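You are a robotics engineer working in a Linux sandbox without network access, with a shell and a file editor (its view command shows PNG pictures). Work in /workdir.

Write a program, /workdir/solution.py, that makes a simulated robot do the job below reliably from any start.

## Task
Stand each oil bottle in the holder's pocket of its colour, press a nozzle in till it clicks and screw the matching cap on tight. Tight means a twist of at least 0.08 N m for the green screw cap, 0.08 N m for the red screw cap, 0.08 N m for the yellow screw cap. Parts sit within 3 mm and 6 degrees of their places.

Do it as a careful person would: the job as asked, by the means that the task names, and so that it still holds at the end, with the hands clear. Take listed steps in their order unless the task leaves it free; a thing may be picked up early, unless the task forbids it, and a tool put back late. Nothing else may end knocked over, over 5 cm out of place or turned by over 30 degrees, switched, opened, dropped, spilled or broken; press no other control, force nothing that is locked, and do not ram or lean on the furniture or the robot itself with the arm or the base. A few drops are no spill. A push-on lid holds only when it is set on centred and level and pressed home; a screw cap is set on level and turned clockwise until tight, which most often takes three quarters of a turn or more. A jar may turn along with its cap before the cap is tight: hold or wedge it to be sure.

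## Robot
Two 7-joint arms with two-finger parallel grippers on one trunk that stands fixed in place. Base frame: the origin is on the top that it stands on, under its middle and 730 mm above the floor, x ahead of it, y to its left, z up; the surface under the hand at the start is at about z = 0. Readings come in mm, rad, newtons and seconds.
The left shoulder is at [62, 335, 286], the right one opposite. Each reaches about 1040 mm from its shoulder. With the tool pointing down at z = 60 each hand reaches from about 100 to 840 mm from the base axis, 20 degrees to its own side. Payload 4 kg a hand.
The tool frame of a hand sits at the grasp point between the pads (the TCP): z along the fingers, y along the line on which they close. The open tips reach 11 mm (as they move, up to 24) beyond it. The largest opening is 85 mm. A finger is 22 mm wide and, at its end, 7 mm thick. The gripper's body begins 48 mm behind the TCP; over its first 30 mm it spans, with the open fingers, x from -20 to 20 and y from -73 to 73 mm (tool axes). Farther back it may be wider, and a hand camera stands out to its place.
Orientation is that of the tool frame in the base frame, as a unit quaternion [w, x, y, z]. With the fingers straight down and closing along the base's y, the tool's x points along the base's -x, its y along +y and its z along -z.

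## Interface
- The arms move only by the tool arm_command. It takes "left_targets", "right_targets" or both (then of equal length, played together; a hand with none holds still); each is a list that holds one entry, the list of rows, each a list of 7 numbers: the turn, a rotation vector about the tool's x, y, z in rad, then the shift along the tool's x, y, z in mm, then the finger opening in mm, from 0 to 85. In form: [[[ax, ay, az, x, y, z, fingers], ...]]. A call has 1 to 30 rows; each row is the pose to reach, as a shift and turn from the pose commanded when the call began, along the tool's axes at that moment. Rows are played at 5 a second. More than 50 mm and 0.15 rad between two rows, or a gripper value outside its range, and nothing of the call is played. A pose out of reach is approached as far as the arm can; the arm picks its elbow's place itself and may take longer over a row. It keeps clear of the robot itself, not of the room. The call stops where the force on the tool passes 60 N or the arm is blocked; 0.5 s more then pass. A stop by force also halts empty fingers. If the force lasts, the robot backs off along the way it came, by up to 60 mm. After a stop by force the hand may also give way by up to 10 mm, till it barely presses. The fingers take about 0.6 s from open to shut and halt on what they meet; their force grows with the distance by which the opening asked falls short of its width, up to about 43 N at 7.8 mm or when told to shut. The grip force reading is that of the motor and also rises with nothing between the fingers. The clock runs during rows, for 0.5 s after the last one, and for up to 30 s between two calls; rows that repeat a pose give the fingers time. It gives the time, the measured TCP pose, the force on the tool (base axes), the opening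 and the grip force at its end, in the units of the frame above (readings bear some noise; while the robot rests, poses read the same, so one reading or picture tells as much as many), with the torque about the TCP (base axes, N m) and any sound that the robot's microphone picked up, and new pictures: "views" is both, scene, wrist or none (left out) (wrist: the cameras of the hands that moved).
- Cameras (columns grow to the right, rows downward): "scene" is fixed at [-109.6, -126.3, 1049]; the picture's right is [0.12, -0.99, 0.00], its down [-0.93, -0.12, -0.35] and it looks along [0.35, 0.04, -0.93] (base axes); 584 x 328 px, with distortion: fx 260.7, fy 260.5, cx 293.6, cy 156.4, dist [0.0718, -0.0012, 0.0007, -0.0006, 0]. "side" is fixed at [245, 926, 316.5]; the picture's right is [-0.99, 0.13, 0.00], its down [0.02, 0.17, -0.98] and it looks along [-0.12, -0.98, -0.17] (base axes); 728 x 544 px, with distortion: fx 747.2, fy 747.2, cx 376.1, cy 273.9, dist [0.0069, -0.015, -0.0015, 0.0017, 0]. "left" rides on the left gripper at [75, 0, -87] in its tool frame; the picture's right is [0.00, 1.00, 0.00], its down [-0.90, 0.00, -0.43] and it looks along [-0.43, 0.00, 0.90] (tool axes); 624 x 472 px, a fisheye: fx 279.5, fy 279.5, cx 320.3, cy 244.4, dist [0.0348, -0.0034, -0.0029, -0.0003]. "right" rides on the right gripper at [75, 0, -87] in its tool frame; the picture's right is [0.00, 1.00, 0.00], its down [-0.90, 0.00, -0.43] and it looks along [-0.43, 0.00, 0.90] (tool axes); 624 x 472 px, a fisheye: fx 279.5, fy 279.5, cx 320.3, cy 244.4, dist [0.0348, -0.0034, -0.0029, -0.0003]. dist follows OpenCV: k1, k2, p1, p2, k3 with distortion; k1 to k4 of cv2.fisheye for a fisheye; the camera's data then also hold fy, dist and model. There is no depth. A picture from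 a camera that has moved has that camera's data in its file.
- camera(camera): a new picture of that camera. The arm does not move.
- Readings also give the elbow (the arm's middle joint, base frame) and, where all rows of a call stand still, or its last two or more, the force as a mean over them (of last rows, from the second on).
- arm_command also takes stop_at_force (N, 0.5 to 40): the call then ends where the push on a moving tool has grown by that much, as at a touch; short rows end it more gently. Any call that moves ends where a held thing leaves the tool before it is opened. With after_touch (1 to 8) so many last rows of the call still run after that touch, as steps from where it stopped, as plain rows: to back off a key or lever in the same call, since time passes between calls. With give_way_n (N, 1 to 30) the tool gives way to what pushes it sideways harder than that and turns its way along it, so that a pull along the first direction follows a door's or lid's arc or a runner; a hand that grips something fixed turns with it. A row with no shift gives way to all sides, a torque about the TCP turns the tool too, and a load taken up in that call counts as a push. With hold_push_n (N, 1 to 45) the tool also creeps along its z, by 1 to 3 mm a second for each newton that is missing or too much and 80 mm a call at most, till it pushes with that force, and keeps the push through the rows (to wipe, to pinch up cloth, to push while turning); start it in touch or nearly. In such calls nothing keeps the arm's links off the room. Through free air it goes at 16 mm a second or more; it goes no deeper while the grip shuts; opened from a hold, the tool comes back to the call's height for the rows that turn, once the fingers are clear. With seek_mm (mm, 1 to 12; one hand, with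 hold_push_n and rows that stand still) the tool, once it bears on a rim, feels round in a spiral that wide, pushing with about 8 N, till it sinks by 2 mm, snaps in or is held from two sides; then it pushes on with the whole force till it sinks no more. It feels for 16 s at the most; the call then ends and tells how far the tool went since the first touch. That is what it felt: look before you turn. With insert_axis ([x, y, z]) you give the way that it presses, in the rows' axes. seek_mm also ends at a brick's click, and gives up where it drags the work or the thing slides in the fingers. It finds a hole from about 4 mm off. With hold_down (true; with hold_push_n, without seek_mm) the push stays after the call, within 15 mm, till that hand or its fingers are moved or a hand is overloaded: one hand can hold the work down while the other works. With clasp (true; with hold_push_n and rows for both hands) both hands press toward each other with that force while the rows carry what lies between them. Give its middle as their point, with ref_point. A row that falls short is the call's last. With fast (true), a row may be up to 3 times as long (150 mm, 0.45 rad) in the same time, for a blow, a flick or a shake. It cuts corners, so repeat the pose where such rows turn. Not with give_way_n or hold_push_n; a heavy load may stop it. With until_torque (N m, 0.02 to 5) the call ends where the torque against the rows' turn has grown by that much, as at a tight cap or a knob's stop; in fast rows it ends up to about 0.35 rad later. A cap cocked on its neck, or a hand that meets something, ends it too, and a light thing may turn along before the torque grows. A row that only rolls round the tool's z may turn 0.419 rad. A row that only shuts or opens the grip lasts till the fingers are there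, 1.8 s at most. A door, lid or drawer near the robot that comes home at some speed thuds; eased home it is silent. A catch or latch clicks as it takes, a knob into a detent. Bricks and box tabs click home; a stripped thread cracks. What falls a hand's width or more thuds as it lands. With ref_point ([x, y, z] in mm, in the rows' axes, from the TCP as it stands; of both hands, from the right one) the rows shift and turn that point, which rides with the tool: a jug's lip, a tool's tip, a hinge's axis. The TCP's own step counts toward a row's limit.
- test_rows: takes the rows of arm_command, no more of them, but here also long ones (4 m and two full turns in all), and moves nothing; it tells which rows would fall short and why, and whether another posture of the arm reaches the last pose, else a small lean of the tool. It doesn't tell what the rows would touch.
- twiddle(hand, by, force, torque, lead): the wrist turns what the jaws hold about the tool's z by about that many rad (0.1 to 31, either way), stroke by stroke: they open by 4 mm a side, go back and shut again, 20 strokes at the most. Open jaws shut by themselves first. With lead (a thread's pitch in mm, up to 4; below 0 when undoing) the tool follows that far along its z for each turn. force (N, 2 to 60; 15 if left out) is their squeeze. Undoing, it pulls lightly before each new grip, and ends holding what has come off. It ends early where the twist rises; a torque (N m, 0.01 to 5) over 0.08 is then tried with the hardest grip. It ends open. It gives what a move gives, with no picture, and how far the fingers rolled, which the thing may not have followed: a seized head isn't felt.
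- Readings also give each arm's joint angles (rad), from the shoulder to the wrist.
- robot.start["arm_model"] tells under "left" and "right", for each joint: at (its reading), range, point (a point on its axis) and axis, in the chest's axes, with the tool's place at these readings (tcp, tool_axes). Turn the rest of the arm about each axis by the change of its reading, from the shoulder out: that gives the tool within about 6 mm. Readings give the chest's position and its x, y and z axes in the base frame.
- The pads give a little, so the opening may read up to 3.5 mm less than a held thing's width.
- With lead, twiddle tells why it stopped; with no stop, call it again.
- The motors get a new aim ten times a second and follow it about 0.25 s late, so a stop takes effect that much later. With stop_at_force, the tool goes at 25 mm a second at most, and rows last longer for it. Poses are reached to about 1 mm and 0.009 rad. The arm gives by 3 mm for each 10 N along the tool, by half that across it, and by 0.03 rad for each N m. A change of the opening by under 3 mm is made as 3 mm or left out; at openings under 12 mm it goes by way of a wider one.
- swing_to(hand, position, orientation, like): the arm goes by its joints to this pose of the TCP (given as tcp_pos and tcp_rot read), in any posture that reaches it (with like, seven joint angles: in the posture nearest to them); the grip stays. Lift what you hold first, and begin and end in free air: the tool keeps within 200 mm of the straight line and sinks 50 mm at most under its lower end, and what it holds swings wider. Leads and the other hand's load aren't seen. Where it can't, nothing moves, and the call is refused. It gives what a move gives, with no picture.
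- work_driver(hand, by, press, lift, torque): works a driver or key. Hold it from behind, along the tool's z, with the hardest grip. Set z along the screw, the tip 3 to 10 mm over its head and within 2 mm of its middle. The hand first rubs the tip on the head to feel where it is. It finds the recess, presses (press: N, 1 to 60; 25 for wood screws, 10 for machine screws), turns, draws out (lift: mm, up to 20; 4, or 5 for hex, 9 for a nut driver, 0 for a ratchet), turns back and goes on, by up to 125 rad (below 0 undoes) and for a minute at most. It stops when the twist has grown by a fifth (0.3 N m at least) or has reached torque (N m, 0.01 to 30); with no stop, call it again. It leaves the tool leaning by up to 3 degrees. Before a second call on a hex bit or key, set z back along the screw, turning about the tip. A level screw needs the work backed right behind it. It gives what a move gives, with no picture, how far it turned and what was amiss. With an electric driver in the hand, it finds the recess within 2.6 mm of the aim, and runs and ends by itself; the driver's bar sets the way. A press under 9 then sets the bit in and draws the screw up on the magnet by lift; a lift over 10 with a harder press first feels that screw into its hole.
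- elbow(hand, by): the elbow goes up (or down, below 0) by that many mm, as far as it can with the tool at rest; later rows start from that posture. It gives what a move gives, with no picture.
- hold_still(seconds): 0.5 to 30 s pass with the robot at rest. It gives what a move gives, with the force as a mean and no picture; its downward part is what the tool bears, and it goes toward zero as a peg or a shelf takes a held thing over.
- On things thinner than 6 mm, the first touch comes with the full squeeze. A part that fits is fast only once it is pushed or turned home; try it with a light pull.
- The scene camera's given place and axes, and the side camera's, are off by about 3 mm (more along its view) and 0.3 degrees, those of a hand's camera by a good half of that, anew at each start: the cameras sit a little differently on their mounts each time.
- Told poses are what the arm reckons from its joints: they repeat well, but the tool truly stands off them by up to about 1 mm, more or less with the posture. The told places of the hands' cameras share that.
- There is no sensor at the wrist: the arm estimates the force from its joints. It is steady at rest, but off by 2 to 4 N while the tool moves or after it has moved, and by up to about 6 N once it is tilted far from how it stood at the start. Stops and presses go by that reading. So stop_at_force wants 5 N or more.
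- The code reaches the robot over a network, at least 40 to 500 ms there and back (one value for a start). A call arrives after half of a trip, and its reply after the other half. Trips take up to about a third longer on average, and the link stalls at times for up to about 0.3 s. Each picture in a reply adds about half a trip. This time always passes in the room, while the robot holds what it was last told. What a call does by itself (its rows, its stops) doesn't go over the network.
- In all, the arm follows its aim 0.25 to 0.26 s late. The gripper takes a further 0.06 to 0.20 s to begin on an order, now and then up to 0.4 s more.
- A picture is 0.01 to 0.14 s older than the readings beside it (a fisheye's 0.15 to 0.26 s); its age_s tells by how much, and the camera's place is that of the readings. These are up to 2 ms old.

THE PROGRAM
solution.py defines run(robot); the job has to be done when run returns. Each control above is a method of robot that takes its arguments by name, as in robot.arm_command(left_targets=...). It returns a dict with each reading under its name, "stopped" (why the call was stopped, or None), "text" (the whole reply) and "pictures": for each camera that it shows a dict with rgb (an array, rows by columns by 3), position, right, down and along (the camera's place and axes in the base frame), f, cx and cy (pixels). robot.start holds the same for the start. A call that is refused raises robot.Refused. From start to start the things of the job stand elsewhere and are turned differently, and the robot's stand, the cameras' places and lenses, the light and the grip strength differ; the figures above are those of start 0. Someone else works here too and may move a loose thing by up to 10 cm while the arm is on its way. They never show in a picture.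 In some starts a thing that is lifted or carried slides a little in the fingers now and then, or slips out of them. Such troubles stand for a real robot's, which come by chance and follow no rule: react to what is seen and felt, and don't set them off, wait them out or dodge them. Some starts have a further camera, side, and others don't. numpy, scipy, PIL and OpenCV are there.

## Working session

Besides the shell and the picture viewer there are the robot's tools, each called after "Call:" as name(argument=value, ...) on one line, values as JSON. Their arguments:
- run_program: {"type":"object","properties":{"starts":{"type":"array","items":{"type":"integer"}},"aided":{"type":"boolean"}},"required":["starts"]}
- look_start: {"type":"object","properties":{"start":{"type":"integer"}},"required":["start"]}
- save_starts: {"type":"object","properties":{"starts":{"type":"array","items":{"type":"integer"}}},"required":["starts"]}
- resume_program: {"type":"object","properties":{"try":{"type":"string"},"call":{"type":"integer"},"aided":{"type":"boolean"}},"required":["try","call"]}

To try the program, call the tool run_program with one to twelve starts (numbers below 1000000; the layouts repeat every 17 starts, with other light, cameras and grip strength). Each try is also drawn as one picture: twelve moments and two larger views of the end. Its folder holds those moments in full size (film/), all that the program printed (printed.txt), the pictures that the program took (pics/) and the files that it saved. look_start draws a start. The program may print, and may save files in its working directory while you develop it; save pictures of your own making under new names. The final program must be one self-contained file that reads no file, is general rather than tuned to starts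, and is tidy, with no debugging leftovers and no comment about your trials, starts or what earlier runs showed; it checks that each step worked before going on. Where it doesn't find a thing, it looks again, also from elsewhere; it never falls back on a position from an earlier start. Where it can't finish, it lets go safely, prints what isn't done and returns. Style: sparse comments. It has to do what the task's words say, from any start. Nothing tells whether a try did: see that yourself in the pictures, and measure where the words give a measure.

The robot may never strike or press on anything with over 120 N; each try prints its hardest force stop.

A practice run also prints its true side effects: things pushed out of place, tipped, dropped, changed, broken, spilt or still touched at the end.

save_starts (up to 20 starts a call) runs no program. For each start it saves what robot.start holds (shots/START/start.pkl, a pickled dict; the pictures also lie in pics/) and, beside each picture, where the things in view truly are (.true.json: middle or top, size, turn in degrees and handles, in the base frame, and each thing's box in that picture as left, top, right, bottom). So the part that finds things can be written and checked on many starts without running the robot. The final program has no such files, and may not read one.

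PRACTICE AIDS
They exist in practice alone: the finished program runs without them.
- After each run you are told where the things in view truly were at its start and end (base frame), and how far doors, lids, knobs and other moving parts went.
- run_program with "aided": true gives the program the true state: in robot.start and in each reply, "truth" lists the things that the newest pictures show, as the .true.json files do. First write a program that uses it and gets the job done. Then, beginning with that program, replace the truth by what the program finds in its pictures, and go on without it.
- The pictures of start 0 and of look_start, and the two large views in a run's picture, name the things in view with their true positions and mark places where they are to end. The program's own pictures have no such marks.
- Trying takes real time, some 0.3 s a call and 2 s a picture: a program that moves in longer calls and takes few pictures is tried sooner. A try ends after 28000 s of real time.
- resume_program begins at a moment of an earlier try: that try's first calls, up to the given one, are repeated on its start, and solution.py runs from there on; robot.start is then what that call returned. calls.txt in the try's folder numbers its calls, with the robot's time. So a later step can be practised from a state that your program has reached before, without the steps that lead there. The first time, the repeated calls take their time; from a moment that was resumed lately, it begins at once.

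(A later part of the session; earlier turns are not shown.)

```bash
cd /workdir && cat src/d_body.py src/e_vision.py
```

```text
# ---------------------------------------------------------------- moving

def slab(top):
    return Solid(pose((0, 0, top - 500)), (3000, 3000, 500), 0.0)


def downward(yaw=0.0):
    """Tool pointing down, with the camera on the side opposite to yaw."""
    return turn(yaw * Z) @ np.diag([-1.0, 1.0, -1.0])


class Body:
    """The robot: its readings, and moves that keep track of the commanded poses."""

    def __init__(self, robot):
        self.robot, self.reading = robot, robot.start
        self.arms = {hand: Arm(hand, robot.start) for hand in HANDS}
        self.aim = {hand: self.tool(hand) for hand in HANDS}
        self.opening = {hand: min(self.width(hand), OPEN) for hand in HANDS}
        self.parks = {hand: self.park_posture(arm) for hand, arm in self.arms.items()}
        self.random, self.sounds = np.random.default_rng(0), ""

    @staticmethod
    def park_posture(arm):
        T = pose(arm.shoulder + (235, arm.side * 200, 120), downward(arm.side * 100 * DEG))
        return arm.follow(arm.solve(T[None], 0.0)[0], [T])[0]

    def tool(self, hand):
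        w, *v = self.reading[hand + "_tcp_rot"]
        return pose(self.reading[hand + "_tcp_pos"], Rotation.from_quat([*v, w]).as_matrix())

    def joints(self, hand):
        return np.array(self.reading[hand + "_joint angles"])

    def width(self, hand):
        return self.reading[hand + "_gripper_width"]

    def force(self, hand):
        return np.array(self.reading[hand + "_force"])

    def call(self, name, **arguments):
        try:
            reply = getattr(self.robot, name)(**arguments)
        except self.robot.Refused as refusal:
            raise Trouble(f"{name} was refused: {refusal}") from None
        self.reading = {**self.reading, **reply}
        self.sounds += str(reply.get("heard", ""))
        dbg_call(self, name, arguments, reply)  #DBG
        return reply

    def rows(self, hand, poses):
        steps = inverse(self.aim[hand]) @ poses
        rows = np.c_[turn_vector(steps[:, :3, :3]), steps[:, :3, 3], np.full(len(steps), self.opening[hand])]
        return {hand + "_targets": [rows.tolist()]}

    def play(self, hand, poses, **options):
        """Goes through the poses; tells whether the last one was reached without a stop."""
        poses = np.array(poses)
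        while len(poses):
            reach = length(turn_vector(self.aim[hand][:3, :3].T @ poses[:30, :3, :3]))
            count = int(np.argmax(reach > 2.8)) or 30
            part, poses = poses[:count], poses[count:]
            reply = self.call("arm_command", **self.rows(hand, part), **options)
            if reply["stopped"] or "out of reach" in reply["text"] or "hold_push_n" in options:
                self.aim[hand] = self.tool(hand)
                return False
            self.aim[hand] = part[-1]
        return True

    def go(self, hand, *corners, step=30.0, angle=0.12, **options):
        return self.play(hand, through([self.aim[hand], *corners], step, angle), **options)

    def must_go(self, hand, *corners, **options):
        if not self.go(hand, *corners, **options):
            raise Trouble(f"the {hand} hand was stopped on its way")

    def jaws(self, hand, opening):
        self.opening[hand] = float(np.clip(opening, 0, OPEN))
        self.play(hand, [self.aim[hand]] * 3)

    def can_follow(self, hand, poses):
        """Asks the robot whether it would reach these poses, one after another."""
        poses = poses[np.unique(np.linspace(0, len(poses) - 1, 30).round().astype(int))]
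        try:
            text = self.robot.test_rows(**self.rows(hand, poses))["text"]
            dbg("test_rows", text[:400]) if "every row is in reach" not in text else 0  #DBG
            return "every row is in reach" in text
        except self.robot.Refused:
            return False

    def own_solids(self, hand, parked=False):
        """What of the robot this hand's arm must avoid: (for the hand, for the links)."""
        other = HANDS[hand == "left"]
        q = self.parks[other] if parked else self.joints(other)
        rest = MAST + self.arms[other].column + self.arms[other].link_solids(q, OPEN)
        return rest + self.arms[hand].column, rest

    def swing_gap(self, hand, q, solids):
        arm = self.arms[hand]
        for_hand, for_links = self.own_solids(hand)
        gap = hand_clearance(arm.forward(q)[0], hand_balls(self.opening[hand]), solids + for_hand)
        return np.minimum(gap, arm.link_clearance(q, solids + for_links))

    def route(self, hand, goal, solids, margin):
        """Postures between which straight joint moves stay clear, from a lazily checked random road map, or None."""
        arm, start = self.arms[hand], self.joints(hand)
        margin = min(margin, *(self.swing_gap(hand, np.array([start, goal]), solids) - 2))

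        def clear(a, b):
            return self.swing_gap(hand, np.linspace(a, b, int(np.abs(b - a).max() / 0.04) + 2), solids).min() > margin

        if clear(start, goal):
            return [start, goal]
        nodes = []
        for q in np.linspace(start, goal, 5):
            T = arm.forward(q[None])[0][0]
            for shift in ((0, 0, 70), (0, 0, 160), (90, 0, 90), (150, 0, 220), (0, 0, 280)):
                lifted = arm.follow(q, between(T, moved(T, shift), 60))
                nodes += [] if lifted is None else [lifted[-1]]
            nodes += [np.append(self.parks[hand][:6], q[6]), *(q + self.random.normal(0, 0.35, (12, 7)))]
        nodes = np.array(nodes)
        nodes = nodes[(arm.slack(nodes) > 0.05) & (arm.forward(nodes)[0][:, 2, 2] < -0.3)]
        nodes = np.vstack([start, goal, nodes[self.swing_gap(hand, nodes, solids) > margin + 5]])
        steps = np.abs(nodes[:, None] - nodes)
        cost = steps.max(-1) + 0.3 * steps[..., :6].sum(-1) + 0.4
        passed = set()
        for _ in range(400):
            total, before = dijkstra(cost, indices=0, return_predecessors=True)
            if np.isinf(total[1]):
                break
            path = [1]
            while path[0]:
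                path.insert(0, before[path[0]])
            for edge in zip(path, path[1:]):
                if edge not in passed and not clear(*nodes[list(edge)]):
                    cost[edge] = cost[edge[::-1]] = 0
                    break
                passed.add(edge)
            else:
                return list(nodes[path])

    def swing(self, hand, goal, solids):
        """Takes the arm to a posture, in swings short enough to run as they were checked."""
        arm = self.arms[hand]
        route = next(filter(None, (self.route(hand, goal, solids, margin) for margin in np.linspace(22, 12, 8))), None)
        if route is None:
            raise Trouble(f"no clear way for the {hand} arm")
        for a, b in zip(route, route[1:]):
            for q in np.linspace(a, b, int(np.abs(b - a)[:6].max() / 0.9) + 2)[1:]:
                T = arm.forward(q[None])[0][0]
                *v, w = Rotation.from_matrix(T[:3, :3]).as_quat().tolist()
                reply = self.call("swing_to", hand=hand, position=T[:3, 3].tolist(), orientation=[w, *v],
                                  like=q.tolist())
                arrived = not reply["stopped"] and apart(self.tool(hand), T)[0] < 4
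                self.aim[hand] = T if arrived else self.tool(hand)
                if not arrived:
                    raise Trouble(f"the {hand} arm was stopped in a swing")

    def park(self, hand, solids):
        q = self.parks[hand]
        distance, angle = apart(self.tool(hand), self.arms[hand].forward(q[None])[0][0])
        if distance > 10 or angle > 0.1 or np.abs(self.joints(hand) - q).max() > 0.7:
            self.swing(hand, q, solids)


# ---------------------------------------------------------------- seeing

def ramp(value, low, high):
    return np.clip((value - low) / (high - low), 0, 1)


def log_colour(rgb):
    """Redness, blueness and lightness."""
    log = np.log(rgb + np.float32(5))
    return np.stack([log[..., 0] - log[..., 1], log[..., 2] - log[..., 1], log.mean(-1)], -1)


# How well a colour, taken relative to the table's, goes with each material.
TONES = {
    "green": lambda a, b, l: ramp(-a, 0.1, 0.3) * ramp(-b, -0.15, 0.0),
    "red": lambda a, b, l: ramp(a + 0.35 * b, 0.22, 0.45),
    "yellow": lambda a, b, l: ramp(-b, 0.3, 0.65) * ramp(0.07 - 0.27 * b - a, -0.05, 0.05) * ramp(a, -0.25, -0.1),
    "white": lambda a, b, l: np.clip(l + 2 * np.minimum(b, 0.2) - 2 * np.maximum(abs(a + 0.05) - 0.1, 0), -0.6, 1.5),
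    "wood": lambda a, b, l: ramp(a - 0.4 * b, 0.1, 0.25) * ramp(a + 0.27 * b, -0.02, 0.08) * ramp(-b, 0.0, 0.1),
    "light": lambda a, b, l: 5 + 1.5 * l,
}
TABLE_POINTS = np.stack(np.meshgrid(np.arange(0, 760, 12.0), np.arange(-450, 560, 12.0), [0.0]), -1).reshape(-1, 3)


class View:
    """A picture, its camera, and the parts of the robot that were in the way."""

    def __init__(self, picture, tool=None, screens=()):
        self.R = np.array([picture["right"], picture["down"], picture["along"]])
        self.told = self.eye = np.array(picture["position"], float)
        self.K = np.array([[picture["f"], 0, picture["cx"]], [0, picture["fy"], picture["cy"]], [0, 0, 1]])
        self.dist, self.fisheye = np.array(picture["dist"], float), picture["model"] == "fisheye"
        self.rgb, self.tool, self.screens = picture["rgb"], tool, list(screens)
        self.trust = 1.0 if tool is not None else 0.3
        self.table = np.array([0.1, -0.25, 4.6])

    def table_colours(self, solids):
        points = TABLE_POINTS[self.sees(TABLE_POINTS, solids)]
        return log_colour(self.sample(self.project(points))), length(points - self.eye) ** -2.0

    def gauge(self, tint, solids):
        """Takes the bare table, whose tint in this camera is known, as the reference for all colours."""
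        colours, weight = self.table_colours(solids)
        bare = length((colours[:, :2] - tint) / (0.04, 0.07)) < 1
        self.table = np.append(tint, np.average(colours[bare, 2], 0, weight[bare]) if bare.sum() > 10 else 4.5)

    def project(self, points):
        x, y, z = np.moveaxis((points - self.eye) @ self.R.T, -1, 0)
        d = self.dist
        if self.fisheye:
            r = np.hypot(x, y) + 1e-9
            t = np.minimum(np.arctan2(r, z), 1.5)
            s = t * (1 + t ** 2 * (d[0] + t ** 2 * (d[1] + t ** 2 * (d[2] + t ** 2 * d[3])))) / r
            u, v = x * s, y * s
        else:
            z = np.maximum(z, np.hypot(x, y) / 1.7 + 1e-9)
            x, y = x / z, y / z
            r = x * x + y * y
            s = 1 + r * (d[0] + r * (d[1] + r * d[4]))
            u, v = x * s + 2 * d[2] * x * y + d[3] * (r + 2 * x * x), y * s + d[2] * (r + 2 * y * y) + 2 * d[3] * x * y
        return np.stack([u, v], -1) * self.K.diagonal()[:2] + self.K[:2, 2]

    def rays(self, pixels):
        undistort = cv2.fisheye.undistortPoints if self.fisheye else cv2.undistortPoints
        flat = undistort(np.array(pixels, float).reshape(-1, 1, 2), self.K, self.dist).reshape(-1, 2)
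        return unit(np.c_[flat, np.ones(len(flat))] @ self.R)

    def sees(self, points, solids=()):
        """Which points are in the picture and not behind a solid."""
        flat = points.reshape(-1, 3)
        size = np.array(self.rgb.shape[1::-1])
        seen = (np.abs(self.project(flat) - size / 2) < size / 2 - 4).all(1)
        seen &= unit(flat - self.eye) @ self.R[2] > (0.55 if self.fisheye else 0.52)
        for solid in self.screens + list(solids):
            index = np.flatnonzero(seen)
            start = (self.eye - solid.T[:3, 3]) @ solid.T[:3, :3]
            if (np.abs(start) > solid.half).any():
                way = solid.T[:3, :3].T @ (flat[index] - self.eye).T + 1e-9
                middle, span = -start[:, None] / way, np.array(solid.half)[:, None] / np.abs(way)
                seen[index] = np.maximum((middle - span).max(0), 0) > np.minimum((middle + span).min(0), 1)
        return seen.reshape(points.shape[:-1])

    def narrowed(self, solids, point, size):
        """This view with just those screens and solids that may hide a thing at a point."""
        view, way = copy.copy(self), np.linspace(self.eye, point, 24)
        view.screens = [s for s in self.screens + list(solids)
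                        if s.distance(way).min() < size + s.r / 2 + length(self.eye - point) / 40]
        return view

    def shaded(self, point):
        """This view with the table round a point as the reference for lightness, if it is darker there."""
        view, around = copy.copy(self), point * (1, 1, 0) + ring(0, 24, n=5)
        around = around[self.sees(around)]
        if len(around) > 3:
            light = np.median(log_colour(self.sample(self.project(around)))[:, 2])
            view.table = np.append(self.table[:2], min(self.table[2], light))
        return view

    def sample(self, pixels):
        flat = pixels.reshape(-1, 2)
        rgb = [map_coordinates(self.rgb[..., k], flat.T[::-1], np.float32, 1, "nearest") for k in range(3)]
        return np.stack(rgb, -1).reshape(*pixels.shape[:-1], 3)

    def tone(self, name, rgb):
        return TONES[name](*np.moveaxis(log_colour(rgb) - self.table, -1, 0))

    def scale(self, point):
        """Pixels for each mm at a point."""
        return self.K[0, 0] / length(point - self.eye)

    def outline(self, pieces):
        """Points on the silhouette of convex pieces, and the outward normals there in the picture."""
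        middle = np.vstack(pieces).mean(0)
        R = frame(self.R[1], unit(np.vstack(pieces) - self.eye).mean(0))
        step = max(1.5 / self.scale(middle), np.ptp(np.vstack(pieces), axis=0).max() / 60)

        def flatten(points):
            local = (points - self.eye) @ R
            return (1000 * local[:, :2] / np.maximum(local[:, 2:], 1)).astype(np.float32)

        rims = [piece[cv2.convexHull(flatten(piece), returnPoints=False)[:, 0]] for piece in pieces]
        points, tangents = [], []
        for rim in rims:
            edges = np.roll(rim, -1, 0) - rim
            ends = np.cumsum(length(edges))
            along = np.arange(step / 2, ends[-1], step)
            k = np.searchsorted(ends, along)
            on = rim[k] + edges[k] - unit(edges[k]) * (ends[k] - along)[:, None]
            free = np.ones(len(on), bool)
            for other in rims:
                if other is not rim:
                    corners = flatten(other)
                    sides, to = unit(np.roll(corners, -1, 0) - corners), flatten(on)[:, None] - corners
                    free &= (sides[:, 0] * to[..., 1] - sides[:, 1] * to[..., 0]).min(1) < -0.3
            points.append(on[free])
            tangents.append(unit(edges[k])[free])
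        points = np.vstack(points)
        tangents = unit(self.project(points + 0.1 * np.vstack(tangents)) - self.project(points))
        return points, tangents[:, ::-1] * (1, -1)

    def edges(self, points, normals, tone, reach):
        """Offset in pixels of the material's edge along each normal, and how plain that edge is."""
        steps = np.arange(-int(2 * reach) - 4, int(2 * reach) + 5) / 2
        rgb = self.sample(self.project(points)[:, None] + steps[:, None] * normals[:, None])
        rgb = gaussian_filter1d(rgb, 1.0, axis=1)
        if tone == "any":
            colour = log_colour(rgb) * (2.0, 2.0, 1.5)
            contrast = np.clip(length(colour[:, :-8] - colour[:, 8:]) - 0.1, 0, 1)
        else:
            match = self.tone(tone, rgb)
            contrast = np.clip(match[:, :-8] - match[:, 8:], 0, 1) * ramp(match[:, :-8], -0.3, 0.2)
        slope = length(rgb[:, 5:-3] - rgb[:, 3:-5])
        best = np.argmax(contrast * np.sqrt(slope) * (1 - 0.5 * (steps[4:-4] / reach) ** 2), 1)
        rows = np.arange(len(best))[:, None]
        near = np.clip(best[:, None] + np.arange(-2, 3), 0, slope.shape[1] - 1)
        weight = (slope[rows, near] - slope[rows, near].min(1, keepdims=True)) ** 2 + 1e-6
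        return (steps[4 + near] * weight).sum(1) / weight.sum(1), contrast[rows[:, 0], best]


# Flat patches with a plain edge: outline, the way they face, and their tone, or None for a dark hole.
MARKS = {"bottle": [(ring(BOTTLE_HEIGHT, 6.5), Z, None)]
         + [(np.array([(x, side * 14, z) for x in (-14.3, 14.3) for z in (35, 79)]), side * Y, "white") for side in (1, -1)],
         "holder": [(ring(HOLDER_HEIGHT, 24.8, 15.3, 7.5, cx=k * POCKET_PITCH), Z, None) for k in (-1, 0, 1)]}
# Below these heights an outline is blurred by shadows and reflections.
PLAIN_ABOVE = {"bottle": 65.0, "holder": 3.0}
Model = namedtuple("Model", "pieces tone marks above")
Fit = namedtuple("Fit", "T score seen")


def model_of(kind, colour):
    return Model(SHAPES[kind], colour, MARKS.get(kind, []), PLAIN_ABOVE.get(kind, -1.0))


def contour(view, model, T, solids=()):
    """The visible edges of a model as (points, normals, tone), and the share of them that is visible."""
    points, normals = view.outline([apply(T, piece) for piece in model.pieces])
    plain = (points - T[:3, 3]) @ T[:3, 2] > model.above
    lines = [(points[plain], normals[plain], model.tone)]
    for corners, facing, tone in model.marks:
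        if unit(view.eye - apply(T, corners.mean(0))) @ T[:3, :3] @ facing > (0.12 if tone else 0.3):
            points, normals = view.outline([apply(T, corners)])
            lines.append((points, normals, tone) if tone else (points, -normals, "light"))
    seen = [view.sees(points, solids) for points, _, _ in lines]
    lines = [(points[s], normals[s], tone) for (points, normals, tone), s in zip(lines, seen) if s.any()]
    return lines, np.concatenate(seen).sum() / max(sum(map(len, seen)), 1)


def robust_step(J, offset, trust, spread):
    step = np.zeros(J.shape[1])
    for softness in (3, 1.5, 1, 1):
        weight = trust / (1 + ((offset - J @ step) / (spread * softness)) ** 2)
        step = np.linalg.solve(J.T * weight @ J + 0.05 * np.eye(len(step)), J.T * weight @ offset)
    return step


def fit(views, model, T, solids=(), shifts=(X, Y), turns=(Z,), reach=8.0):
    """Moves a model along shifts and about turns until its outline lies on the edges in the views."""
    middle = (np.vstack(model.pieces).min(0) + np.vstack(model.pieces).max(0)) / 2
    size = length(np.vstack(model.pieces) - middle).max()
    views = [view.narrowed(solids, apply(T, middle), size + reach) for view in views]
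    views = [view for view in views if view.sees(apply(T, np.vstack(model.pieces))).any()]
    if size < 30:
        views = [view.shaded(apply(T, middle)) for view in views]
    moves = np.array([np.r_[v, 0, 0, 0] for v in shifts] + [np.r_[0, 0, 0, v] / size for v in turns]).reshape(-1, 6)
    for reach in np.geomspace(reach, min(reach, 1.0), 6) if len(moves) else ():
        centre, rows = apply(T, middle), [np.zeros((0, len(moves) + 3))]
        for view in views:
            pixels = max(reach * view.scale(centre), 2.0 if view.tool is not None else 3.0)
            for points, normals, tone in contour(view, model, T)[0]:
                offset, plain = view.edges(points, normals, tone, pixels)
                nudged = points + 0.1 * (moves[:, None, :3] + np.cross(moves[:, None, 3:], points - centre))
                slopes = 10 * ((view.project(nudged) - view.project(points)) * normals).sum(-1)
                rows.append(np.c_[slopes.T, offset, ramp(plain, 0.05, 0.5) * view.trust ** 2, 0 * offset + pixels / 3])
        rows = np.vstack(rows)
        twist = robust_step(rows[:, :-3], *rows[:, -3:].T) @ moves
        R = turn(twist[3:])
        T = pose(centre + twist[:3] - R @ centre, R) @ T
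    score = weight = seen = 0.0
    for view in views:
        lines, share = contour(view, model, T)
        scale = view.scale(apply(T, middle))
        slack = max(0.8, 0.6 * scale, 0.012 * size * scale) * (1 if view.tool is not None else 2.5)
        if share > 0.15:
            offset, plain = np.hstack([view.edges(*line, 2 * slack) for line in lines])
            score += np.mean(ramp(plain, 0.1, 0.45) * np.exp(-0.5 * (offset / slack) ** 2)) * share * scale * view.trust
            weight += share * scale * view.trust
            seen += share * min(1.0, 1.6 * scale if size < 80 else 1) * (view.trust if size < 200 else 1)
    return Fit(T, score / max(weight, 1e-6), seen)


def table_tint(views):
    """The commonest tint of the table in views of one camera."""
    tints = np.vstack([view.table_colours([])[0][:, :2] for view in views] + [[(0.1, -0.25)]])
    tints = tints[length((tints - (0.1, -0.25)) / (0.17, 0.22)) < 1]
    near = length((tints[::max(1, len(tints) // 150), None] - tints) / (0.03, 0.05)) < 1
    return tints[near[np.argmax(near.sum(1))]].mean(0)


def spots(z, xs, ys, cy=0.0):
    """Points at every pairing of the given x and y, to both sides."""
    return np.unique([(i * x, cy + j * y, z) for x in xs for y in ys for i in (1, -1) for j in (1, -1)], axis=0)


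# For the search: cell size, number of headings, points that should show the thing and points that should not.
PROBES = {
    "holder": (6, 30, [spots(41, (0, 42, 85, 122), [26]), spots(41, (42, 122), [0])],
               [spots(41, (20, 60, 110), [52]), spots(41, (0, 12, 73, 85, 97, 148), [0])]),
    "stand": (6, 18, [spots(14, (20, 56), [12])], [spots(14, (0, 45), [34]), spots(14, [80], [10])]),
    "carton": (14, 24, [spots(z, (0, 80, 160), (0, 120)) for z in (15, 185)],
               [spots(z, *xy) for z in (0, 200) for xy in (((0, 130), [175]), ([215], (0, 100)))]),
    "leaflet": (10, 60, [spots(z, (0, 100, 190), [0], 0.6 * z - 95) for z in (20, 130, 245)],
                [spots(z, xs, [0], 0.6 * z - 95) for z, xs in ((20, [240]), (130, [240]), (245, [240]), (300, (0, 150)))]
                + [spots(0, (0, 100, 190), [0], -125)]),
    "bottle": (4, 1, [ring(z, 8, n=2) for z in (12, 55, 95)], [ring(z, 38, n=3) for z in (55, 95)]),
    "cap": (4, 1, [ring(14, 6, n=2)], [ring(14, 30, n=3)]),
    "nozzle": (3, 1, [ring(11, 3, n=2)], [ring(11, 20, n=3)]),
}


def search(views, kind, tone, area, solids, count):
    """The likeliest places (x, y, heading) of a thing that rests on the level z of an area."""
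    cell, headings, inside, outside = PROBES[kind]
    (x0, x1), (y0, y1), level = area
    margin = int(length(np.vstack(outside)[:, :2]).max() / cell) + 2
    xs, ys = (np.arange(a - margin * cell, b + margin * cell, cell) for a, b in ((x0, x1), (y0, y1)))
    layers = {}
    for z in set(np.vstack(inside + outside)[:, 2]):
        points = np.stack(np.broadcast_arrays(xs[:, None], ys, float(z + level)), -1).astype(np.float32)
        total, weight = 0.0, 0.1
        for view in views:
            seen = view.sees(points[1::3, 1::3], solids).astype(np.float32)
            seen = cv2.resize(seen, points.shape[1::-1]) ** 2 * view.scale(points)
            rgb = cv2.remap(view.rgb, view.project(points).astype(np.float32), None, cv2.INTER_LINEAR)
            total, weight = total + seen * np.maximum(view.tone(tone, rgb), -(kind == "nozzle")), weight + seen
        layers[z] = (total / weight).astype(np.float32)
    angles = np.arange(headings) / headings * (2 * np.pi if kind == "leaflet" else np.pi)
    scores = np.zeros((headings, len(xs) - 2 * margin, len(ys) - 2 * margin), np.float32)
    for score, angle in zip(scores, angles):
        for points, sign in ((np.vstack(inside), 1), (np.vstack(outside), -1)):
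            for (i, j, _), z in zip(np.round(points @ turn(angle * Z).T / cell).astype(int) + margin, points[:, 2]):
                score += sign / len(points) * layers[z][i:i + score.shape[0], j:j + score.shape[1]]
    best = scores.max(0)
    peaks = np.argwhere((best == maximum_filter(best, 7)) & (best > 0.12))
    peaks = peaks[np.argsort(-best[tuple(peaks.T)])[:count]]
    return [(xs[i + margin], ys[j + margin], angles[scores[:, i, j].argmax()]) for i, j in peaks]


def open_end(views, T, solids):
    """Evidence that the foot of a cap is its open end: a closed end is evenly lit, an open one is not."""
    evidence = 0.0
    for z, sign in ((0.0, 1), (CAP_HEIGHT, -1)):
        disc = apply(T, np.vstack([ring(z, r, n=n) for r, n in ((2, 2), (4.5, 4), (7, 6), (9, 7))]))
        for view in views:
            facing = -sign * unit(view.eye - disc.mean(0)) @ T[:3, 2]
            if facing > 0.25 and view.sees(disc, solids).all():
                spread = np.ptp(np.percentile(log_colour(view.sample(view.project(disc)))[:, 2], (8, 92)))
                plain = min(1, facing * view.scale(disc[0]) / 0.45) ** 2 * view.trust
                dbg('end', sign, round(facing, 2), round(view.scale(disc[0]), 2), round(spread, 2)) if VERB else 0  #DBG
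                evidence += sign * np.clip((spread - 0.42) / 0.25, -0.8, 1.3) * plain
    return evidence


VERB = False  #DBG
def camera_error(views):
    """How far a hand camera sits from its told place, in the tool's axes, as the open finger pads show it."""
    lines = [((11, 49.2, 7), (11, 49.2, -22), 20), ((11, 44, 7), (11, 44, -22), 12), ((-7, 42.5, 10.9), (7, 42.5, 10.9), 20),
             ((-10.7, 42.5, 5), (-10.7, 42.5, -21), 24), ((11, 44, 7.2), (11, 48, 8), 6)]
    points = np.vstack([np.linspace(*line) * (1, side, 1) for line in lines for side in (1, -1)])
    smooth = [cv2.GaussianBlur(np.sqrt(view.rgb.astype(np.float32)), (0, 0), 0.9) for view in views]
    edges = np.sqrt(np.median([length(np.dstack([cv2.Sobel(s, -1, 1, 0), cv2.Sobel(s, -1, 0, 1)])) for s in smooth], 0))
    view, error = views[0], np.zeros(3)
    for step, n in ((0.6, 11), (0.2, 4), (0.06, 4)):
        tries = error + step * np.array(list(itertools.product(range(-n, n + 1), repeat=3)))
        pixels = view.project(apply(view.tool, points - tries[:, None]) + view.eye - view.told)
        error = tries[map_coordinates(edges, np.moveaxis(pixels, -1, 0)[::-1], order=1).sum(1).argmax()]
    return error
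```

```bash
cd /workdir && cat src/f_scene.py src/h_eyes.py
```

```text
# ---------------------------------------------------------------- where things are

FIXTURE_AREA = ((0, 1100), (-850, 850), 0.0)
PART_AREA = ((-80, 860), (-620, 700), 0.0)
SURE = 0.45


def lying(count, y=Z):
    return [turn(k * np.pi / 4 * Z) @ frame(y, X) for k in range(count)]


# The ways in which a part may rest, the usual ones first.
POSTURES = {"bottle": [[turn(k * np.pi / 4 * Z) for k in range(4)], lying(8) + lying(8, Y)],
            "cap": [lying(4) + [np.eye(3)]], "nozzle": [lying(8) + [np.eye(3)]]}


class Scene:
    """What is known of the things on the table."""

    def __init__(self, posts):
        self.posts = posts
        self.fixtures = [Thing("leaflet", "white"), Thing("carton", "wood"), Thing("holder", "white"),
                         Thing("stand", "wood")]
        self.holder = self.fixtures[2]
        self.bottles = [Thing("bottle", colour) for colour in COLOURS]
        self.caps = [Thing("cap", colour) for colour in COLOURS]
        self.nozzles = [Thing("nozzle", "white") for _ in COLOURS]
        self.parts = self.bottles + self.caps + self.nozzles
        self.things = self.fixtures + self.parts
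        self.pockets, self.held, self.ghosts, self.expected = None, None, [], []

    def pocket(self, colour):
        return self.holder.T @ pose((self.pockets[colour], 0, POCKET_FLOOR))

    def solids(self, *without):
        there = [thing for thing in self.things if thing.T is not None and thing not in without]
        return [solid for thing in there for solid in thing.solids()] + self.expected

    def level(self, thing):
        """Height of what a loose part rests on."""
        return apply(thing.T, np.vstack(SHAPES[thing.kind]))[:, 2].min()

    def on_table(self, points):
        """Which points lie well between things that stand on the table."""
        feet = [apply(thing.T, SHAPES[thing.kind][0]) for thing in self.fixtures if thing.T is not None]
        feet = np.vstack(feet + [(60, 380, 0), (60, -380, 0)])
        hull = cv2.convexHull(feet[feet[:, 2] < 1, :2].astype(np.float32))
        return np.array([cv2.pointPolygonTest(hull, (float(x), float(y)), True) > 15 for x, y, _ in points])

    def missing(self):
        return [thing for thing in self.things if thing.T is None and not thing.absent]

    def riders(self, bottle):
        return [part for part in self.nozzles + self.caps if part.seat is bottle]

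    def shift(self, thing, T):
        for rider in self.riders(thing):
            rider.T = T @ inverse(thing.T) @ rider.T
        thing.T = T

    def fit(self, views, thing, T, reach=8.0, known=False):
        """Fits a thing by its colour or, where it is known to be there, by any edges if these do better."""
        spin = () if thing.kind in ("cap", "nozzle") and abs(T[2, 2]) > 0.9 else (Z,)
        fits = [fit(views, model_of(thing.kind, tone), T, self.solids(thing), turns=spin, reach=reach)
                for tone in (thing.colour, "any")[:1 + known]]
        return max(fits, key=lambda f: f.score)

    def has_room(self, thing, T):
        share = 0.75 if thing.kind == "nozzle" else 0.5
        core = apply(T, share * np.vstack(SHAPES[thing.kind]) + (1 - share) * height(thing.kind) / 2 * Z)
        return clearance(core, 0.0, self.solids(thing) + self.posts) > 0

    def sightings(self, views, thing, area, thorough):
        """Fits of a thing at the likeliest places in an area, the best first."""
        kind, level, screens = thing.kind, area[2], self.solids(thing)
        if thing in self.fixtures:
            screens = [s for other in self.fixtures if other.T is not None for s in other.solids()]
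            places = search(views, kind, thing.colour, area, screens, 5)
            fits = [self.fit(views, thing, standing(place, place[2]), 3 * PROBES[kind][0]) for place in places]
            return sorted(fits, key=lambda f: -f.score * (f.seen > 0.2))[:1]
        fits = []
        for postures, probe in zip(POSTURES[kind], (kind, "cap")[:1 + thorough]):
            for place in search(views, probe, thing.colour, area, screens, 8 if kind == "nozzle" else 3):
                tries = [resting(kind, place, R, level) for R in postures]
                tries = [self.fit(views, thing, T, 8 if probe == kind else 25) for T in tries if self.has_room(thing, T)]
                fits += sorted(tries, key=lambda f: -f.score)[:1]
            if any(f.score > SURE for f in fits):
                break
        return sorted(fits, key=lambda f: -f.score)

    def in_pocket(self, views, bottle):
        """Tells whether a bottle is seen standing in its pocket, and if so takes note of it."""
        pocket = self.pocket(bottle.colour)
        f = self.fit(views, bottle, pocket, 4)
        if f.score < SURE or f.seen < 0.55 or apart(f.T, pocket)[0] > 5:
            return False
        bottle.lose()
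        bottle.T, bottle.seat = f.T, self.holder
        self.remember(bottle, views)
        return True

    def find(self, views, things=None, area=None, least=0.0, thorough=False):
        """Looks for things in an area, or all over the table; if thorough, also for bottles that have fallen."""
        found = {}
        for thing in things or self.missing():
            if thing in self.bottles and self.pockets and self.in_pocket(views, thing):
                continue
            if thing in self.caps and self.bottles[self.caps.index(thing)] in self.missing() and not thorough:
                continue
            if str(thing) not in found:
                whole = PART_AREA if thing in self.parts else FIXTURE_AREA
                found[str(thing)] = self.sightings(views, thing, area or whole, thorough)
                dbg(thing, [(round(f.score, 2), round(f.seen, 1)) for f in found[str(thing)]]) if VERB else 0  #DBG
            for f in found[str(thing)]:
                doubted = sum(length(f.T[:3, 3] - place) < 30 for name, place in self.ghosts if name == str(thing))
                needed = SURE + 0.12 * (thing.kind in ("nozzle", "holder")) + 0.08 * doubted
                # From one side alone, a standing bottle and a fallen one can look alike.
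                twice = thing in self.bottles and (f.T[2, 2] < 0.5 or thing.T is None and thing.last is not None)
                if f.score > max(needed, least) and f.seen > (1.3 if twice else 0.55) and self.has_room(thing, f.T):
                    thing.lose()
                    thing.T = f.T
                    self.remember(thing, views)
                    dbg("found", thing, thing.centre.round(1), thing.axis.round(2), round(f.score, 2), round(f.seen, 1))  #DBG
                    break

    def remember(self, thing, views):
        """Keeps the views that show a thing best, and turns a cap's pose end for end if they call for it."""
        model, solids = model_of(thing.kind, thing.colour), self.solids(thing)
        worth = {view: contour(view, model, thing.T, solids)[1] * view.scale(thing.centre) * view.trust
                 for view in thing.views + views}
        thing.views = [view for view in sorted(worth, key=worth.get, reverse=True)[:4] if worth[view] > 0.02]
        if thing.kind == "cap":
            thing.evidence += open_end(views, thing.T, solids)
            if thing.evidence < 0:
                thing.T, thing.evidence = thing.T @ pose(Z * CAP_HEIGHT, turn(np.pi * Y)), -thing.evidence

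    def follow(self, view):
        """Checks all things against a new view, and refines their poses or finds where they have gone."""
        for thing in self.things:
            if thing.T is None or thing is self.held or view in thing.views or thing.seat in self.bottles:
                continue
            loose, scale = thing in self.parts and not thing.seat, view.scale(thing.centre)
            f = self.fit([view], thing, thing.T, 6 if thing in self.parts else 12)
            if f.seen < 0.15:
                continue
            if thing.kind == "nozzle" and scale > 0.75 and f.seen > 0.6:
                tries = [resting("nozzle", thing.centre, R, self.level(thing)) for R in POSTURES["nozzle"][0]]
                other = max((self.fit([view], thing, T) for T in tries), key=lambda f: f.score)
                if other.score > max(0.65, f.score + 0.08) and other.T[:3, 2] @ thing.axis < 0.9:
                    f, thing.T, thing.views = other, other.T, []
            shift = length(apply(f.T, Z * height(thing.kind) / 2) - thing.centre)
            if f.score > SURE and shift < (3 + 2 / scale if thing in self.parts else 12):
                self.remember(thing, [view])
                thing.doubts = 0
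                if view in thing.views:
                    self.shift(thing, self.fit(thing.views, thing, thing.T, 4).T)
            elif loose and f.seen > 0.7 and self.fit([view], thing, thing.T, 2, True).score < SURE:
                dbg("doubt", thing, round(f.score, 2), round(f.seen, 2), round(shift, 1))  #DBG
                before, (x, y, _) = thing.T, thing.centre
                thing.doubts += 1
                self.find([view], [thing], ((x - 130, x + 130), (y - 130, y + 130), 0.0), f.score + 0.25)
                if thing.T is before and (f.score < 0.3 or thing.doubts > 2):
                    dbg("lost", thing)  #DBG
                    self.ghosts.append((str(thing), before[:3, 3]))
                    thing.lose()

    def read_labels(self, views):
        """Tells which pocket has which colour from the labels on the holder's side."""
        solids, places = self.solids(self.holder), (-POCKET_PITCH, 0, POCKET_PITCH)
        votes = np.zeros((3, 3))
        for side, view, (k, x) in itertools.product((1, -1), views, enumerate(places)):
            points = apply(self.holder.T, [(x + dx, side * 35, z) for dx in range(-28, 29, 7) for z in (12, 20, 28)])
            facing = side * unit(view.eye - points.mean(0)) @ self.holder.T[:3, 1]
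            if facing * view.scale(points[0]) > 0.08:
                rgb, seen = view.sample(view.project(points)), view.sees(points, solids)
                votes[k] += [np.mean(view.tone(colour, rgb) * seen) for colour in COLOURS]
        orders = sorted(itertools.permutations(range(3)), key=lambda order: -votes[order, range(3)].sum())
        dbg("labels", votes.round(1).tolist())  #DBG
        if votes[orders[0], range(3)].sum() > votes[orders[1], range(3)].sum() + 0.6:
            self.pockets = {colour: places[k] for colour, k in zip(COLOURS, orders[0])}


# ---------------------------------------------------------------- looking about

def other_hand(hand):
    return HANDS[hand == "left"]


class Scout:
    """Takes pictures, and takes the empty hands to where they are needed."""

    def __init__(self, body, scene, planner):
        self.body, self.scene, self.planner = body, scene, planner
        self.first_views = {camera: [] for camera in ("scene", *HANDS)}
        self.tints, self.errors, self.visited = {}, {}, []

    def view(self, camera, picture):
        body, screens = self.body, MAST[:3]
        for hand, arm in body.arms.items():
            links = arm.link_solids(body.joints(hand), body.opening[hand])
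            own = links[:2] + finger_solids(body.tool(hand), min(body.width(hand), OPEN))
            screens = screens + arm.column + (own if hand == camera else links)
        view = View(picture, body.tool(camera) if camera in HANDS else None, screens)
        first, fresh = self.first_views[camera], [view]
        if len(first) < 5 and (camera == "scene" or body.width(camera) > OPEN - 1) or not first:
            first.append(view)
            fresh, self.tints[camera] = first, table_tint(first)
            if camera in HANDS:
                self.errors[camera] = camera_error(first) if body.width(camera) > OPEN - 1 else np.zeros(3)
        for each in fresh:
            each.gauge(self.tints[camera], self.scene.solids())
            if camera in HANDS:
                each.eye = each.told + each.tool[:3, :3] @ self.errors[camera]
        return view

    def picture(self, camera):
        self.body.call("hold_still", seconds=0.5)
        return self.view(camera, self.body.call("camera", camera=camera)["pictures"][camera])

    def look(self, camera):
        view = self.picture(camera)
        self.scene.follow(view)
        return view

    def ceiling(self):
        """The height above which nothing that is unknown or that someone has moved can stand."""
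        return 275.0 if any(thing.T is None and not thing.absent for thing in self.scene.fixtures[:2]) else SAFE_HEIGHT - 25

    def rise(self, hand):
        body, solids = self.body, self.scene.solids(self.scene.held)
        T, balls = body.aim[hand], hand_balls(body.opening[hand])
        if hand_clearance(T[None], balls, [], -self.ceiling())[0] > 20:
            return
        ways = [way for way, _ in self.planner.way_up(hand, T, body.opening[hand], solids)] or [-T[:3, 2], Z]
        lift = self.ceiling() + 45 - (apply(T, balls[:, :3])[:, 2] - balls[:, 3]).min()
        for way in ways:
            goal = moved(T, way / max(way[2], 0.4) * lift)
            if body.can_follow(hand, between(T, goal)) or way is ways[-1]:
                body.go(hand, goal)
                return

    def travel(self, hand, q):
        """Parks the other arm and swings this one, both above everything."""
        solids = self.scene.solids(self.scene.held) + [slab(self.ceiling())]
        for each in HANDS:
            self.rise(each)
        self.body.park(other_hand(hand), solids)
        self.body.swing(hand, q, solids)
        self.planner.last_hand = hand

    def park(self):
        for hand in HANDS:
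            self.rise(hand)
        for hand in sorted(HANDS, key=lambda hand: hand != self.planner.last_hand):
            self.body.park(hand, self.scene.solids() + [slab(self.ceiling())])

    def visit(self, points, weights, facing=None, without=None):
        """Takes a picture from where the points show best, and, where given, from the sides that they face."""
        body, planner, solids = self.body, self.planner, self.scene.solids()
        heights = (330,) if self.ceiling() > 200 else (195, 260, 330)
        tools = np.array([pose(p, downward(a * np.pi / 4)) for a in range(8)
                          for p in itertools.product(range(90, 760, 70), range(-450, 560, 70), heights)])
        cameras = tools @ CAMERA_IN_TOOL

        def worth(cameras):
            rays = points - cameras[:, None, :3, 3]
            value = weights * ramp(280 / length(rays), 0.4, 0.75 if len(points) > 50 else 1.3)
            if facing is not None:
                value = value * ramp(-(unit(rays) * facing).sum(-1), 0.2, 0.65)
            x, y, z = np.moveaxis(unit(rays) @ cameras[:, :3, :3], -1, 0)
            return value * (z > 0.6) * (y > -0.7) * (y < np.where(np.abs(x) < 0.22, 0.45, 0.1))

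        value = worth(cameras).sum(1)
        for eye in self.visited[-6:]:
            value *= 0.3 + 0.7 * ramp(length(cameras[:, :3, 3] - eye), 40, 160)
        index = np.argsort(-value)[:500]
        options = []
        for hand in HANDS:
            q, cost = planner.postures(hand, tools[index], solids + [slab(self.ceiling())])
            cost += 0.3 * np.abs(q - body.joints(hand)).max(-1)
            clear = np.isfinite(cost).any(1) & (planner.gaps(hand, tools[index], OPEN, solids) > 25)
            for i in np.flatnonzero(clear)[:40]:
                k, view, j = np.nanargmin(cost[i]), copy.copy(self.first_views[hand][0]), index[i]
                view.eye, view.R = cameras[j, :3, 3], cameras[j, :3, :3].T
                view.screens = MAST[:3] + finger_solids(tools[j], OPEN) + self.scene.posts
                all_ = worth(cameras[j, None])[0]
                share = all_ @ view.sees(points, self.scene.solids(without)) / max(all_.sum(), 1e-9)
                options.append((value[j] * share / (12 + cost[i, k]), hand, j, q[i, k]))
        for _, hand, j, q in sorted(options, key=lambda option: -option[0])[:5]:
            q = planner.follows(hand, q, [tools[j]], solids)
            if q is not None:
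                self.visited.append(cameras[j, :3, 3])
                self.rise(hand)
                if body.opening[hand] < OPEN:
                    body.jaws(hand, OPEN)
                self.travel(hand, q)
                return self.look(hand)
        raise Trouble("no place to look from")

    def search(self, views, looks=10):
        """Looks from more and more places until all things are found."""
        scene, points = self.scene, TABLE_POINTS[::7] + 12 * Z
        for look in range(looks + 1):
            scene.find(views, thorough=look > 2)
            missing = scene.missing()
            if look >= 5:
                for thing in set(missing) & set(scene.fixtures) - {scene.holder}:
                    thing.absent = True
            if not missing or look == looks:
                return
            middle = (300, 0, 0) if scene.holder.T is None else scene.holder.centre
            centres = [middle if thing.last is None else thing.last[:3, 3] for thing in missing]
            spread = [300 if thing.last is None else 110 + 40 * look for thing in missing]
            weights = sum(np.exp(-0.5 * (length(points - c) / s) ** 2) for c, s in zip(centres, spread))
            weights *= clearance(points[:, None], 0, scene.solids()) > 0
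            for view in views:
                weights *= 1 - 0.85 * view.sees(points, scene.solids()) * ramp(view.scale(points), 0.4, 0.65) * view.trust
            views = views + [self.visit(points, weights)]

    def survey(self):
        scene = self.scene
        for hand in HANDS:
            self.view(hand, self.body.robot.start["pictures"][hand])
        self.park()
        views = [self.picture(camera) for camera in ("scene", *HANDS)]
        self.search(views)
        views = [view for first in self.first_views.values() for view in first]
        for _ in range(4):
            if scene.holder.T is not None and scene.pockets is None:
                scene.read_labels(views)
            if scene.holder.T is not None and scene.pockets is None:
                sides = np.array([(x, y, 20) for x in (-POCKET_PITCH, 0, POCKET_PITCH) for y in (-38, 38)])
                facing = np.sign(sides[:, 1:2]) * scene.holder.T[:3, 1]
                weights = sum(np.maximum((unit(v.eye - scene.holder.centre) * facing).sum(1), 0) * v.trust for v in views)
                views.append(self.visit(apply(scene.holder.T, sides), 1 / (0.5 + weights), facing))

    def inspect(self, thing):
        """Has a closer look at a part as long as it isn't plain which way it points."""
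        for _ in range(4):
            if thing.T is None or thing.looks > 2:
                return
            if thing.kind == "cap" and thing.evidence < 0.7:
                facing = np.array([-thing.axis, thing.axis])
                target = thing.centre + 22 * facing, np.ones(2), facing
            elif thing.doubts or max([view.scale(thing.centre) for view in thing.views], default=0) < 0.6:
                target = thing.centre[None], np.ones(1)
            else:
                return
            thing.looks += 1
            self.visit(*target, without=thing)
```

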